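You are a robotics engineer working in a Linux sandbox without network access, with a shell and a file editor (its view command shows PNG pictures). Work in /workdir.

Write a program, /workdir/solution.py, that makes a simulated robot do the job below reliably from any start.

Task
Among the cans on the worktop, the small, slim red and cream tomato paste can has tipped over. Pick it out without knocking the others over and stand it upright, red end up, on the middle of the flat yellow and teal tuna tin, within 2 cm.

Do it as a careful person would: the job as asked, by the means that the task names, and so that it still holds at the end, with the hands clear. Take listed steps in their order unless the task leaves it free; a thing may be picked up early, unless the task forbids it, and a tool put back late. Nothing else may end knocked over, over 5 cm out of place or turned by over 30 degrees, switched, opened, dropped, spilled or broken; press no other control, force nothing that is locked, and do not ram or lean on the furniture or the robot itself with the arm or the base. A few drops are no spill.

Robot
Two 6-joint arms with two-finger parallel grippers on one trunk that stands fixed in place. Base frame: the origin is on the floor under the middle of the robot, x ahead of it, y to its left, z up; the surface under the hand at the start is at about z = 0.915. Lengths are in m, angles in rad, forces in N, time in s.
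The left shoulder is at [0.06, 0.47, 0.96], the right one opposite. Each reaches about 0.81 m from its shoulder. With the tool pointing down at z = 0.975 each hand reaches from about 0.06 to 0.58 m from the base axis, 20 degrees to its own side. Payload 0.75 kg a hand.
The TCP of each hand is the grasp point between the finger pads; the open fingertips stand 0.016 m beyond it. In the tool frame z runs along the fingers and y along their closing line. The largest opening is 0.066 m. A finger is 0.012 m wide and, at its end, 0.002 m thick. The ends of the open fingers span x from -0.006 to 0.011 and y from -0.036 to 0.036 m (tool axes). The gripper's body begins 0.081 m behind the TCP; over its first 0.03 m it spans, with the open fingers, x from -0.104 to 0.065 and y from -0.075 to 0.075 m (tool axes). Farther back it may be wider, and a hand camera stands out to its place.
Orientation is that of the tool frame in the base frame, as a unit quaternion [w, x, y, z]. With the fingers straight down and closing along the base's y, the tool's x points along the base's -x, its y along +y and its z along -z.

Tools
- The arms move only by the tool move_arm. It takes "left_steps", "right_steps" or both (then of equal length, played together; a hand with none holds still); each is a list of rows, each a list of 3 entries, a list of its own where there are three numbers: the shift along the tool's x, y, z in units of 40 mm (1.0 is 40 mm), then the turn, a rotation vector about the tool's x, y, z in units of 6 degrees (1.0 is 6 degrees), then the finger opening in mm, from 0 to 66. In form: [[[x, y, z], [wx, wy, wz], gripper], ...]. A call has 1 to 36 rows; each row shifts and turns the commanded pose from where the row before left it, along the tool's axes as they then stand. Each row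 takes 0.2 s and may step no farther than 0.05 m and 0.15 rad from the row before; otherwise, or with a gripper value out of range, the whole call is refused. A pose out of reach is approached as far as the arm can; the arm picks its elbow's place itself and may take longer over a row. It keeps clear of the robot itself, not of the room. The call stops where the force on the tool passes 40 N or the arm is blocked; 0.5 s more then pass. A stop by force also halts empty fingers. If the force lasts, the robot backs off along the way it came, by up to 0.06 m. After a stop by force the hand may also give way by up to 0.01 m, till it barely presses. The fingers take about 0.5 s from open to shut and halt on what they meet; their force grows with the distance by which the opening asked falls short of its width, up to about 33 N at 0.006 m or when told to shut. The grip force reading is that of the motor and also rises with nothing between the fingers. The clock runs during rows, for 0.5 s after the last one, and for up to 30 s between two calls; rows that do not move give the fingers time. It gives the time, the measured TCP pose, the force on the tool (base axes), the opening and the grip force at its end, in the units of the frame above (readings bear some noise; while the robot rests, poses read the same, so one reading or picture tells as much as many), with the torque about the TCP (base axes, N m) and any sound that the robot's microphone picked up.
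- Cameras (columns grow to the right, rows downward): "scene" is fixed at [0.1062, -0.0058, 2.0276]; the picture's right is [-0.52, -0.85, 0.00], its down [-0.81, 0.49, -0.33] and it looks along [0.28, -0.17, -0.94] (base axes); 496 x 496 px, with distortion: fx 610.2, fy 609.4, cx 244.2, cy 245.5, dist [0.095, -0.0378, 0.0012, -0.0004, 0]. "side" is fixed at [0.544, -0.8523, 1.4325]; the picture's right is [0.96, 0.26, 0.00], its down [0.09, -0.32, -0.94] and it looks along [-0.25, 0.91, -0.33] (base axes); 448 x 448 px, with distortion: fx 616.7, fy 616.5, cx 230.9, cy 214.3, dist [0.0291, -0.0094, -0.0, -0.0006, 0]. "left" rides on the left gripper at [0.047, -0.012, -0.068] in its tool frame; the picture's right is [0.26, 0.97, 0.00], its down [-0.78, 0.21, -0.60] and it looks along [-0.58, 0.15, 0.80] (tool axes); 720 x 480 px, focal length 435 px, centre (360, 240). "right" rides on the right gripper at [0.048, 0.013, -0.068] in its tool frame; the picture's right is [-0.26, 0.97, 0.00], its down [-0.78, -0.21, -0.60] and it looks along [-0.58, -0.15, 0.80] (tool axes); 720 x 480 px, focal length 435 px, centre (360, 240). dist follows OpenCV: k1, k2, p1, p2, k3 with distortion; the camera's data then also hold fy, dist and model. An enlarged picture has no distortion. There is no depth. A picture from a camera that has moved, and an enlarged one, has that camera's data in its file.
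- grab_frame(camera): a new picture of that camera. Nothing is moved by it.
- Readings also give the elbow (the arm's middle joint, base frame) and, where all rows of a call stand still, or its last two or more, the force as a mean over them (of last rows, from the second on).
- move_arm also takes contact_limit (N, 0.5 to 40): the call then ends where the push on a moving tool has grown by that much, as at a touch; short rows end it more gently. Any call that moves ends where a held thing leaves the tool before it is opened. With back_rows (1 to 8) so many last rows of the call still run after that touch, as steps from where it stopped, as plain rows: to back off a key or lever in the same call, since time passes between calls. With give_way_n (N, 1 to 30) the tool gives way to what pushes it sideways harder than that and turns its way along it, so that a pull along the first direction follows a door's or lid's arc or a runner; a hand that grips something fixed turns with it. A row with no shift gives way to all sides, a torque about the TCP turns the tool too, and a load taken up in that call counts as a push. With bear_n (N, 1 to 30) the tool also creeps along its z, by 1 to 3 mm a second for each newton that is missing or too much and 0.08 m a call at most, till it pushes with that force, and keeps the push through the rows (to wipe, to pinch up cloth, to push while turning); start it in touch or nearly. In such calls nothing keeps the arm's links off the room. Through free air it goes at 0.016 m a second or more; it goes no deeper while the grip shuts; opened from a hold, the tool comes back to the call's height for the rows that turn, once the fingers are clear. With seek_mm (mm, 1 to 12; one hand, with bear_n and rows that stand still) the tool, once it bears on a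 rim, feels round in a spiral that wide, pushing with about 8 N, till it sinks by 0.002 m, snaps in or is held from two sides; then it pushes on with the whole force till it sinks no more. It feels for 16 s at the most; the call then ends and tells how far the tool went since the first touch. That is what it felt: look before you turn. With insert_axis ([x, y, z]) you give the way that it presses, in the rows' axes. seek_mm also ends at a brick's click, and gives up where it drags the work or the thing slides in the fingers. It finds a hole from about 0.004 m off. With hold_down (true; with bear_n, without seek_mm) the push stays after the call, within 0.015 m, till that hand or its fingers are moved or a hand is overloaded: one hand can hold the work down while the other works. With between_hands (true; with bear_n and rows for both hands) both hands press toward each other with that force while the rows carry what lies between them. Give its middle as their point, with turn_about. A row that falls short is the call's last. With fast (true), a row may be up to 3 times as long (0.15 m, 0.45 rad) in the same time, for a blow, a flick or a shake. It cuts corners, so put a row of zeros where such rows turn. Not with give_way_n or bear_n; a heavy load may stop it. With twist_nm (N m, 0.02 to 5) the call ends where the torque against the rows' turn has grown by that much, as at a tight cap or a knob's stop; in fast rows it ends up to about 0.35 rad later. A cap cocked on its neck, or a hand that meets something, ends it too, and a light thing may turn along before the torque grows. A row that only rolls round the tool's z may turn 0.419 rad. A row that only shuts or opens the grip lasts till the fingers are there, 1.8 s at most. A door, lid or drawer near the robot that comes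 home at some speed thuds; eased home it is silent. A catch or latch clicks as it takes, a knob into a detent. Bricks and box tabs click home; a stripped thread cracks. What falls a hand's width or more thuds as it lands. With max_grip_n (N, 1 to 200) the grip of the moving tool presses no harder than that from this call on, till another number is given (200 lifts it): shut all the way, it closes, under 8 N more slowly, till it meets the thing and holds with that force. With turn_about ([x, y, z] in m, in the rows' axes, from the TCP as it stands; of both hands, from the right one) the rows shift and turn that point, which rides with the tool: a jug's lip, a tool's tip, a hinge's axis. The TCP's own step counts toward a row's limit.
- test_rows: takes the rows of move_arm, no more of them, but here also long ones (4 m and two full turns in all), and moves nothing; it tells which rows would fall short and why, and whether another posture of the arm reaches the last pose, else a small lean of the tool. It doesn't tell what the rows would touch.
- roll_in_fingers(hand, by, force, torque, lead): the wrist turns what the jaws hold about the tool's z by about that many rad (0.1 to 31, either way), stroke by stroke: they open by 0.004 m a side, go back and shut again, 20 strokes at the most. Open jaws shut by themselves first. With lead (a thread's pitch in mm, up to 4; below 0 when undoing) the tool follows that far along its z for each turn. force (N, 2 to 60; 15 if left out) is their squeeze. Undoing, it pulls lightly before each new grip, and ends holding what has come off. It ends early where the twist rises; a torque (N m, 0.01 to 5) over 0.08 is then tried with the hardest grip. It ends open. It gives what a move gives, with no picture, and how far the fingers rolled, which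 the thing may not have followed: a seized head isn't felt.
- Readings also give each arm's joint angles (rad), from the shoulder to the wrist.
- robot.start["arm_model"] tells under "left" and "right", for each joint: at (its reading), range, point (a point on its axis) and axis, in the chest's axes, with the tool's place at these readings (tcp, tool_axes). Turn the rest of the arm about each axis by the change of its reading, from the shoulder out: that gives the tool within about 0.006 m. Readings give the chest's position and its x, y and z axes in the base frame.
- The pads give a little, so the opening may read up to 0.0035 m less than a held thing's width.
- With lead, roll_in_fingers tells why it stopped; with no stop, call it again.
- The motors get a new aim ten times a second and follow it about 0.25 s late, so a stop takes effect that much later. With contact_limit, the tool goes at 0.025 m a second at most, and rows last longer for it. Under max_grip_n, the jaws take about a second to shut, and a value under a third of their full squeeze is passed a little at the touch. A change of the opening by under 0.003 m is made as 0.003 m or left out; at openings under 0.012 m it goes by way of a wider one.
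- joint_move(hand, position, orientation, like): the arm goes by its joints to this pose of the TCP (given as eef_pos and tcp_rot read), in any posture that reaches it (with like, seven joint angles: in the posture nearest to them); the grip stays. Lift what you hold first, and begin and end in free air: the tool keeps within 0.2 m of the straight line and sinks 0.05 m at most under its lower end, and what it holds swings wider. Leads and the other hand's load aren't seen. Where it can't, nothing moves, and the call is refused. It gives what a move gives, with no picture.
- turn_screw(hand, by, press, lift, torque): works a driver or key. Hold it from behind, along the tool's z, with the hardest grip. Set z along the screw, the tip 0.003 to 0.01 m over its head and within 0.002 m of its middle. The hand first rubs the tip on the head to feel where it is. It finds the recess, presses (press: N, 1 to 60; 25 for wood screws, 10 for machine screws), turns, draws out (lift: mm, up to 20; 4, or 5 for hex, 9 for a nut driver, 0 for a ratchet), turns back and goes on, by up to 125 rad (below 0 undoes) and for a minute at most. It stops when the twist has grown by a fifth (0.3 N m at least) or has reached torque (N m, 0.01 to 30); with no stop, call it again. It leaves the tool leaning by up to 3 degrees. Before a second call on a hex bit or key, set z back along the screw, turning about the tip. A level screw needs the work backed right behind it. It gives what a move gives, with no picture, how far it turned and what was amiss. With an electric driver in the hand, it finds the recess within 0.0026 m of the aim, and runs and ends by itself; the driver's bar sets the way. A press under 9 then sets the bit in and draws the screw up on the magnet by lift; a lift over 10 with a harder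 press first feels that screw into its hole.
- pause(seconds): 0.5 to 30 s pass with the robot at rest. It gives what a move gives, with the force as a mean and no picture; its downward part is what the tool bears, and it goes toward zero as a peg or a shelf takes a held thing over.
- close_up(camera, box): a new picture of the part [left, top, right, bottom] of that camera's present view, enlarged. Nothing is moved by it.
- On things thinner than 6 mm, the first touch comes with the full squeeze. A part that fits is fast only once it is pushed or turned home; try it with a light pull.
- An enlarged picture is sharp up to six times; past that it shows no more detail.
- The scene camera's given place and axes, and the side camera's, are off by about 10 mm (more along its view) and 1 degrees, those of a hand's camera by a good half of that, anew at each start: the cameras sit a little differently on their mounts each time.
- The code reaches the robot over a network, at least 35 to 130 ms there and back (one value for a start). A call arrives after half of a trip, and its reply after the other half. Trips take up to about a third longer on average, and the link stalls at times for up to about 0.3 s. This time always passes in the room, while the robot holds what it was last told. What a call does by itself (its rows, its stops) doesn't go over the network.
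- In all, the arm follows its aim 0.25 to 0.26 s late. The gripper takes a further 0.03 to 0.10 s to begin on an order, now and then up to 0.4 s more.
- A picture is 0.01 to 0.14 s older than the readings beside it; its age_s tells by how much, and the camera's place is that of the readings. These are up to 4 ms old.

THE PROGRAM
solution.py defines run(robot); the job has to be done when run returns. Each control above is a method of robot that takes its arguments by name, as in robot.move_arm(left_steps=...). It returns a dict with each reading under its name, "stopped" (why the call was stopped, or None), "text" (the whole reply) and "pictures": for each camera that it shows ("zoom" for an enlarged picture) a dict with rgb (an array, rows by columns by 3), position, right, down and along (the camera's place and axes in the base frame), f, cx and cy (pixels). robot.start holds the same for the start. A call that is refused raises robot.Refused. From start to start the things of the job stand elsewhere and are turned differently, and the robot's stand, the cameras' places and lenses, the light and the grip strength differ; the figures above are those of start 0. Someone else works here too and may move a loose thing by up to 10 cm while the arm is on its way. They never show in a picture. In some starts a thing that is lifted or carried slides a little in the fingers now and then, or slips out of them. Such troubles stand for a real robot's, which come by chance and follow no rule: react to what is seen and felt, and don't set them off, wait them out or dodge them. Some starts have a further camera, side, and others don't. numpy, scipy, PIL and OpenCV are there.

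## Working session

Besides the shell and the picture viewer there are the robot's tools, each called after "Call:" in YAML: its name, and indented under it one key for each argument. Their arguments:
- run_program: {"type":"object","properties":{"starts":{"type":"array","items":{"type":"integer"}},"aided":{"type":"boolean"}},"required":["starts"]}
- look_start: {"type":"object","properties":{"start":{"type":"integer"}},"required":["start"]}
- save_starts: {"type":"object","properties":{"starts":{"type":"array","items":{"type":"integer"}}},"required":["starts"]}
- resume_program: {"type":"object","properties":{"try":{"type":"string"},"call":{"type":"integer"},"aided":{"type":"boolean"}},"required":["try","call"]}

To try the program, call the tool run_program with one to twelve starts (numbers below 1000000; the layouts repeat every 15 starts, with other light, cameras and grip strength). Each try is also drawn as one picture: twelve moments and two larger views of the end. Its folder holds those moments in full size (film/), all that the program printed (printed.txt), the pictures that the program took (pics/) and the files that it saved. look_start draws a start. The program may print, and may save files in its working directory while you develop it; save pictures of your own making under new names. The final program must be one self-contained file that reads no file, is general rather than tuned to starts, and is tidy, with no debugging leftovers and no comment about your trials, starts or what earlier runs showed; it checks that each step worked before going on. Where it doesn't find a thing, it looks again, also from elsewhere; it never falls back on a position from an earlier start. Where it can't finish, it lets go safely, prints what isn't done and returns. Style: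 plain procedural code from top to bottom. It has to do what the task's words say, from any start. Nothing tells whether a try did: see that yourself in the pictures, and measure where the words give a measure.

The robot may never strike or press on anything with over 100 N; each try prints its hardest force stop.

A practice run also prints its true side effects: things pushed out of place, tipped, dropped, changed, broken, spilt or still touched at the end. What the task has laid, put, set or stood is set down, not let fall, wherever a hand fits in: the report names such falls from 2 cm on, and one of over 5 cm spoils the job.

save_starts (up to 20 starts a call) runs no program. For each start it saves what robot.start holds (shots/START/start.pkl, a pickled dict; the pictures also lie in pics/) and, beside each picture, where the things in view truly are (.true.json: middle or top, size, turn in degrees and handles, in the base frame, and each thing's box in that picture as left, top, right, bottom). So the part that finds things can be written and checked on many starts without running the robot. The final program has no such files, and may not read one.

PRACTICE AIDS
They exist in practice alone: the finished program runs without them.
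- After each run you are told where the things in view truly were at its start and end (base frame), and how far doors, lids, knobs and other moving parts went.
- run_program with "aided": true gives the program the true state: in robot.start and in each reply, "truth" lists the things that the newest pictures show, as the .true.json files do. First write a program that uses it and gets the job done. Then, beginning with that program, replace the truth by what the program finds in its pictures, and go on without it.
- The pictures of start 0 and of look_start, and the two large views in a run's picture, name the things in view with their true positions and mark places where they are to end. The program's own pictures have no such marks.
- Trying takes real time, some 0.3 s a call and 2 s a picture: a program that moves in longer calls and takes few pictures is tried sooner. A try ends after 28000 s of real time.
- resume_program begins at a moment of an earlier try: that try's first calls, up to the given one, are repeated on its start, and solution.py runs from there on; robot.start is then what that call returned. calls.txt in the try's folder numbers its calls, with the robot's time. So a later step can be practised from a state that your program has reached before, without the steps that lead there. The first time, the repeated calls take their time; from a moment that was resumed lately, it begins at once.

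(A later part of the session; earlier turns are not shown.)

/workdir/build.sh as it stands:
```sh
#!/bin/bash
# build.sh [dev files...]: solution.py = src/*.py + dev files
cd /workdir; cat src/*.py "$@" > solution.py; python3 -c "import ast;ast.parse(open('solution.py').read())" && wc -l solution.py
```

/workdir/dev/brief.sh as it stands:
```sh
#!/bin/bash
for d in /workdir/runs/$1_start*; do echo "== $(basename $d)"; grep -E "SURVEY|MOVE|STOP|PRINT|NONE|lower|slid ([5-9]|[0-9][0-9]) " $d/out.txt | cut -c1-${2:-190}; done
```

```bash
cd /workdir && dev/brief.sh 028 150 | grep -v "lower\|pivot [0-9] \|Done"
```

```text
== 028_start43
   0.0 SURVEY [0.4318 0.0878 0.942 ] [-1. -0.  0.] tin [ 0.3451 -0.1904  0.955 ] off inf TRUE [0.43, 0.106, 0.942] tilt 90 tin [0.345, -0.169, 0.935]
   0.0 MOVE left al 0.018 dp 0.003 end 1 lean 32 from v0 to -24 goal [ 0.375  -0.05    0.9575] lift [-0.0212 -0.      0.0645] 0.1s
  34.9 PRINT Starting over: the can is not in the fingers. TRUE [0.492, 0.001, 0.942] tilt 90 tin [0.345, -0.169, 0.935]
  42.5 SURVEY [ 0.4941 -0.0164  0.942 ] [-0.14 -0.99 -0.  ] tin [ 0.3452 -0.1904  0.955 ] off inf TRUE [0.492, 0.001, 0.942] tilt 90 tin [0.345, -0.16
  42.5 MOVE right al 0.008 dp -0.0065 end 1 lean 20 from v30 to -1 goal [ 0.4    -0.075   0.9575] lift [-0.0206 -0.0108  0.0459] 0.9s
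  99.8 SURVEY [ 0.4031 -0.0792  0.9575] [0. 0. 1.] tin [ 0.3451 -0.1904  0.955 ] off inf TRUE [0.402, -0.06, 0.957] tilt 0 tin [0.345, -0.169, 0.935]
  99.8 MOVE right al 0.008 dp 0.003 end 1.0 lean 45 from 14 to 14 goal [ 0.3451 -0.1904  0.9975] lift [-0.0275 -0.0067  0.068 ] 0.0s
 149.2 SURVEY [ 0.3418 -0.1865  0.9975] [0. 0. 1.] tin [ 0.343 -0.189  0.955] off 0.0027780287984261326 TRUE [0.343, -0.168, 0.997] tilt 0 tin [0.345,
== 028_start56
   0.0 SURVEY [ 0.4329 -0.0311  0.942 ] [-1.    0.01  0.  ] tin [ 0.2789 -0.1182  0.955 ] off inf TRUE [0.43, 0.006, 0.942] tilt 90 tin [0.277, -0.079
   0.0 MOVE right al 0.018 dp 0.003 end 1 lean 32 from v0 to 3 goal [ 0.4    -0.025   0.9575] lift [-0.0212  0.0001  0.0645] 0.1s
  33.0 PRINT Starting over: the can is not in the fingers. TRUE [0.455, 0.033, 0.942] tilt 90 tin [0.277, -0.079, 0.935]
  40.7 SURVEY [ 0.4603 -0.004   0.942 ] [ 0.11  0.99 -0.  ] tin [ 0.279  -0.1183  0.955 ] off inf TRUE [0.455, 0.033, 0.942] tilt 90 tin [0.277, -0.07
  40.7 MOVE right al 0.03 dp -0.0065 end 1 lean -20 from v30 to 180 goal [ 0.425 -0.15   0.942] lift [-0.0202 -0.0114  0.0289] 1.1s
  64.3 held slid 9 [27. -1.  4.] -15 w 0.0528
  91.0 held slid 6 [25. -1. 11.] -4 w 0.0528
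 108.6 SURVEY [ 0.4387 -0.1567  0.942 ] [-1.    0.02  0.  ] tin [ 0.2789 -0.1181  0.955 ] off inf TRUE [0.434, -0.118, 0.942] tilt 90 tin [0.277, -0.0
 108.6 MOVE right al 0.008 dp 0.003 end 1 lean 26 from v0 to 0 goal [ 0.375  -0.25    0.9575] lift [-0.0175  0.0004  0.0545] 0.1s
 133.1 held slid 6 [15.  0.  1.] 25 w 0.0508
 166.2 SURVEY [ 0.3705 -0.2421  0.9575] [0. 0. 1.] tin [ 0.2792 -0.1183  0.955 ] off inf TRUE [0.367, -0.202, 0.957] tilt 0 tin [0.277, -0.079, 0.935]
 166.2 MOVE right al 0.008 dp 0.003 end 1.0 lean 45 from 1 to 1 goal [ 0.2792 -0.1183  0.9975] lift [-0.0283 -0.0006  0.068 ] 0.0s
 214.4 SURVEY [ 0.283  -0.1159  0.9975] [0. 0. 1.] tin [ 0.2807 -0.1178  0.955 ] off 0.00298035177904748 TRUE [0.281, -0.079, 0.997] tilt 0 tin [0.277
== 028_start57
   0.0 SURVEY [0.493 0.092 0.942] [-1. -0.  0.] tin [ 0.4469 -0.1725  0.955 ] off inf TRUE [0.48, 0.106, 0.942] tilt 90 tin [0.436, -0.161, 0.935]
   0.0 MOVE left al 0.018 dp 0.003 end 1 lean 32 from v0 to -17 goal [ 0.45   -0.025   0.9575] lift [-0.0212 -0.0001  0.0645] 0.1s
  28.7 PRINT loosened at 1 open 51.5 pivot 0
  31.7 PRINT Starting over: the can is not in the fingers. TRUE [0.466, 0.103, 0.942] tilt 90 tin [0.436, -0.161, 0.935]
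  40.8 SURVEY [0.479  0.0894 0.942 ] [-1.    0.01 -0.  ] tin [ 0.4468 -0.1726  0.955 ] off inf TRUE [0.466, 0.103, 0.942] tilt 90 tin [0.436, -0.161, 
  40.8 MOVE left al 0.008 dp 0.003 end 1 lean 32 from v0 to -17 goal [ 0.45   -0.025   0.9575] lift [-0.0212  0.0003  0.0545] 0.1s
  97.7 SURVEY [ 0.4543 -0.0189  0.9575] [0. 0. 1.] tin [ 0.4468 -0.1725  0.955 ] off inf TRUE [0.442, -0.007, 0.957] tilt 0 tin [0.436, -0.161, 0.935]
  97.7 MOVE right al 0.008 dp 0.003 end 1.0 lean 45 from 14 to 14 goal [ 0.4468 -0.1725  0.9975] lift [-0.0275 -0.0068  0.068 ] 0.0s
 150.4 SURVEY [ 0.4455 -0.1694  0.9975] [0. 0. 1.] tin [ 0.448  -0.1724  0.955 ] off 0.003858688288696082 TRUE [0.434, -0.159, 0.997] tilt 0 tin [0.43
== 028_start58
   0.0 SURVEY [0.4279 0.0803 0.942 ] [-1.  0.  0.] tin [ 0.3429 -0.1936  0.955 ] off inf TRUE [0.43, 0.106, 0.942] tilt 90 tin [0.345, -0.169, 0.935]
   0.0 MOVE left al 0.018 dp 0.003 end 1 lean 32 from v0 to -24 goal [ 0.375  -0.05    0.9575] lift [-0.0212  0.      0.0645] 0.1s
  32.7 PRINT loosened at 2 open 51.5 pivot 0
  35.6 PRINT loosened at 2 open 51.8 pivot 0
  38.5 PRINT loosened at 2 open 52.1 pivot 0
  41.4 PRINT loosened at 2 open 52.4 pivot 0
  44.2 PRINT loosened at 2 open 52.7 pivot 0
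  47.8 PRINT Starting over: the can is not in the fingers. TRUE [0.488, 0.019, 0.942] tilt 90 tin [0.345, -0.169, 0.935]
  55.5 SURVEY [ 0.4862 -0.0056  0.942 ] [ 0.06 -1.   -0.  ] tin [ 0.3428 -0.1936  0.955 ] off inf TRUE [0.488, 0.019, 0.942] tilt 90 tin [0.345, -0.16
  55.5 MOVE right al 0.022 dp -0.0065 end -1 lean -20 from v30 to 0 goal [ 0.35  -0.05   0.942] lift [-0.0179 -0.0148  0.0289] 0.5s
 119.1 SURVEY [ 0.3531 -0.0485  0.942 ] [-1.    0.06  0.  ] tin [ 0.3429 -0.1936  0.955 ] off inf TRUE [0.354, -0.024, 0.942] tilt 90 tin [0.345, -0.1
 119.1 MOVE right al 0.008 dp 0.003 end 1 lean 32 from v0 to 23 goal [ 0.325  -0.05    0.9575] lift [-0.0212  0.0012  0.0545] 0.1s
 179.6 SURVEY [ 0.3281 -0.0486  0.9575] [0. 0. 1.] tin [ 0.3428 -0.1936  0.955 ] off inf TRUE [0.33, -0.025, 0.957] tilt 0 tin [0.345, -0.169, 0.935]
 179.6 MOVE right al 0.008 dp 0.003 end 1.0 lean 45 from 23 to 23 goal [ 0.3428 -0.1936  0.9975] lift [-0.0261 -0.0108  0.068 ] 0.1s
 231.0 SURVEY [ 0.3423 -0.1898  0.9975] [0. 0. 1.] tin [ 0.3413 -0.1938  0.955 ] off 0.004162140262504623 TRUE [0.345, -0.166, 0.997] tilt 0 tin [0.34
== 028_start59
   0.0 SURVEY [0.4207 0.0593 0.942 ] [-1.   -0.03  0.  ] tin [ 0.4043 -0.2424  0.955 ] off inf TRUE [0.43, 0.056, 0.942] tilt 90 tin [0.408, -0.243, 0
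   0.0 MOVE left al 0.018 dp 0.003 end 1 lean 32 from v0 to -26 goal [ 0.375  -0.1     0.9575] lift [-0.0212 -0.0006  0.0645] 0.1s
  30.6 STOP stopped in row 6 (left hand): the held thing left the tool; the commanded pose is now the measured one
  30.6 PRINT Starting over: the left arm was stopped: stopped in row 6 (left hand): the held thing left the tool; the commanded pose is now the measur
  39.0 SURVEY [0.3719 0.041  0.942 ] [-0.98 -0.18  0.  ] tin [ 0.4043 -0.2425  0.955 ] off inf TRUE [0.381, 0.038, 0.942] tilt 90 tin [0.408, -0.243, 
  39.0 MOVE left al 0.018 dp 0.003 end 1 lean 32 from v0 to -26 goal [ 0.375  -0.1     0.9575] lift [-0.0208 -0.0039  0.0645] 0.1s
  70.9 PRINT loosened at 2 open 51.5 pivot 0
  73.5 PRINT loosened at 2 open 51.8 pivot 0
  76.2 PRINT loosened at 2 open 52.1 pivot 0
  78.9 PRINT loosened at 2 open 52.4 pivot 0
  82.4 PRINT Starting over: the can is not in the fingers. TRUE [0.486, -0.046, 0.942] tilt 90 tin [0.408, -0.243, 0.935]
  90.3 SURVEY [ 0.4789 -0.0417  0.942 ] [ 0.23 -0.97 -0.  ] tin [ 0.4044 -0.2425  0.955 ] off inf TRUE [0.486, -0.046, 0.942] tilt 90 tin [0.408, -0.2
  90.3 MOVE right al 0.022 dp -0.0065 end -1 lean 0 from v23 to 45 goal [ 0.4   -0.1    0.942] lift [-0.0152 -0.0036  0.0285] 0.5s
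 142.6 SURVEY [ 0.3999 -0.0955  0.942 ] [-1.    0.01  0.  ] tin [ 0.4042 -0.2424  0.955 ] off inf TRUE [0.406, -0.098, 0.942] tilt 90 tin [0.408, -0.2
 142.6 MOVE right al 0.008 dp 0.003 end 1 lean 32 from v0 to 17 goal [ 0.35   -0.1     0.9575] lift [-0.0212  0.0003  0.0545] 0.1s
 167.9 STOP stopped in row 6 (right hand): the held thing left the tool; the commanded pose is now the measured one
 167.9 PRINT Starting over: the right arm was stopped: stopped in row 6 (right hand): the held thing left the tool; the commanded pose is now the meas
 177.2 SURVEY [ 0.4048 -0.0966  0.942 ] [-1.    0.04  0.  ] tin [ 0.4043 -0.2423  0.955 ] off inf TRUE [0.411, -0.099, 0.942] tilt 90 tin [0.408, -0.2
 177.2 MOVE right al 0.008 dp 0.003 end 1 lean 32 from v0 to 15 goal [ 0.375  -0.1     0.9575] lift [-0.0212  0.0008  0.0545] 0.1s
 233.8 SURVEY [ 0.3802 -0.1003  0.9575] [0. 0. 1.] tin [ 0.4043 -0.2425  0.955 ] off inf TRUE [0.387, -0.102, 0.957] tilt 0 tin [0.408, -0.243, 0.935]
 233.8 MOVE right al 0.008 dp 0.003 end 1.0 lean 45 from 14 to 14 goal [ 0.4043 -0.2425  0.9975] lift [-0.0274 -0.0069  0.068 ] 0.1s
 257.2 STOP stopped in row 6 (right hand): the held thing left the tool; the commanded pose is now the measured one
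 257.2 PRINT Starting over: the right arm was stopped: stopped in row 6 (right hand): the held thing left the tool; the commanded pose is now the meas
 263.9 SURVEY [ 0.3617 -0.1025  0.9575] [0. 0. 1.] tin [ 0.4042 -0.2424  0.955 ] off inf TRUE [0.368, -0.104, 0.957] tilt 0 tin [0.408, -0.243, 0.935]
 263.9 MOVE right al 0.008 dp 0.003 end 1.0 lean 45 from 16 to 16 goal [ 0.4042 -0.2424  0.9975] lift [-0.0272 -0.0076  0.068 ] 0.1s
 320.9 SURVEY [ 0.4076 -0.2388  0.9975] [0. 0. 1.] tin [ 0.403  -0.2429  0.955 ] off 0.006129756179460181 TRUE [0.411, -0.24, 0.997] tilt 0 tin [0.408
== 028_start60
   0.0 SURVEY [0.4836 0.0192 0.942 ] [-1.  0.  0.] tin [ 0.4667 -0.0841  0.955 ] off inf TRUE [0.48, 0.006, 0.942] tilt 90 tin [0.464, -0.099, 0.935]
   0.0 MOVE left al 0.018 dp 0.003 end 1 lean 38 from v10 to 3 goal [0.45   0.05   0.9575] lift [-0.0246  0.0055  0.0645] 0.1s
  35.5 PRINT loosened at 2 open 51.5 pivot 0
  38.6 PRINT loosened at 2 open 51.8 pivot 0
  41.7 PRINT loosened at 2 open 52.1 pivot 0
  44.6 PRINT loosened at 2 open 52.4 pivot 0
  48.5 PRINT Starting over: the can is not in the fingers. TRUE [0.507, -0.001, 0.942] tilt 90 tin [0.464, -0.099, 0.935]
  56.2 SURVEY [0.5112 0.0128 0.942 ] [ 0.19 -0.98 -0.  ] tin [ 0.4663 -0.0845  0.955 ] off inf TRUE [0.507, -0.001, 0.942] tilt 90 tin [0.464, -0.099,
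  56.2 MOVE right al 0.008 dp -0.0065 end 1 lean 20 from v30 to 16 goal [0.475  0.05   0.9575] lift [-0.     -0.      0.0459] 0.6s
 116.5 SURVEY [0.4771 0.0559 0.9575] [0. 0. 1.] tin [ 0.4681 -0.088   0.955 ] off inf TRUE [0.472, 0.043, 0.957] tilt 0 tin [0.466, -0.103, 0.935]
 116.5 MOVE right al 0.008 dp 0.003 end 1.0 lean 45 from 17 to 17 goal [ 0.4681 -0.088   0.9975] lift [-0.0187 -0.0235  0.068 ] 0.0s
 169.6 SURVEY [ 0.4678 -0.0843  0.9975] [0. 0. 1.] tin [ 0.4664 -0.0874  0.955 ] off 0.003455954313364429 TRUE [0.465, -0.098, 0.997] tilt 0 tin [0.46
```

```bash
cd /workdir; ./build.sh dev/wrap.py
```

```text
1205 solution.py
```

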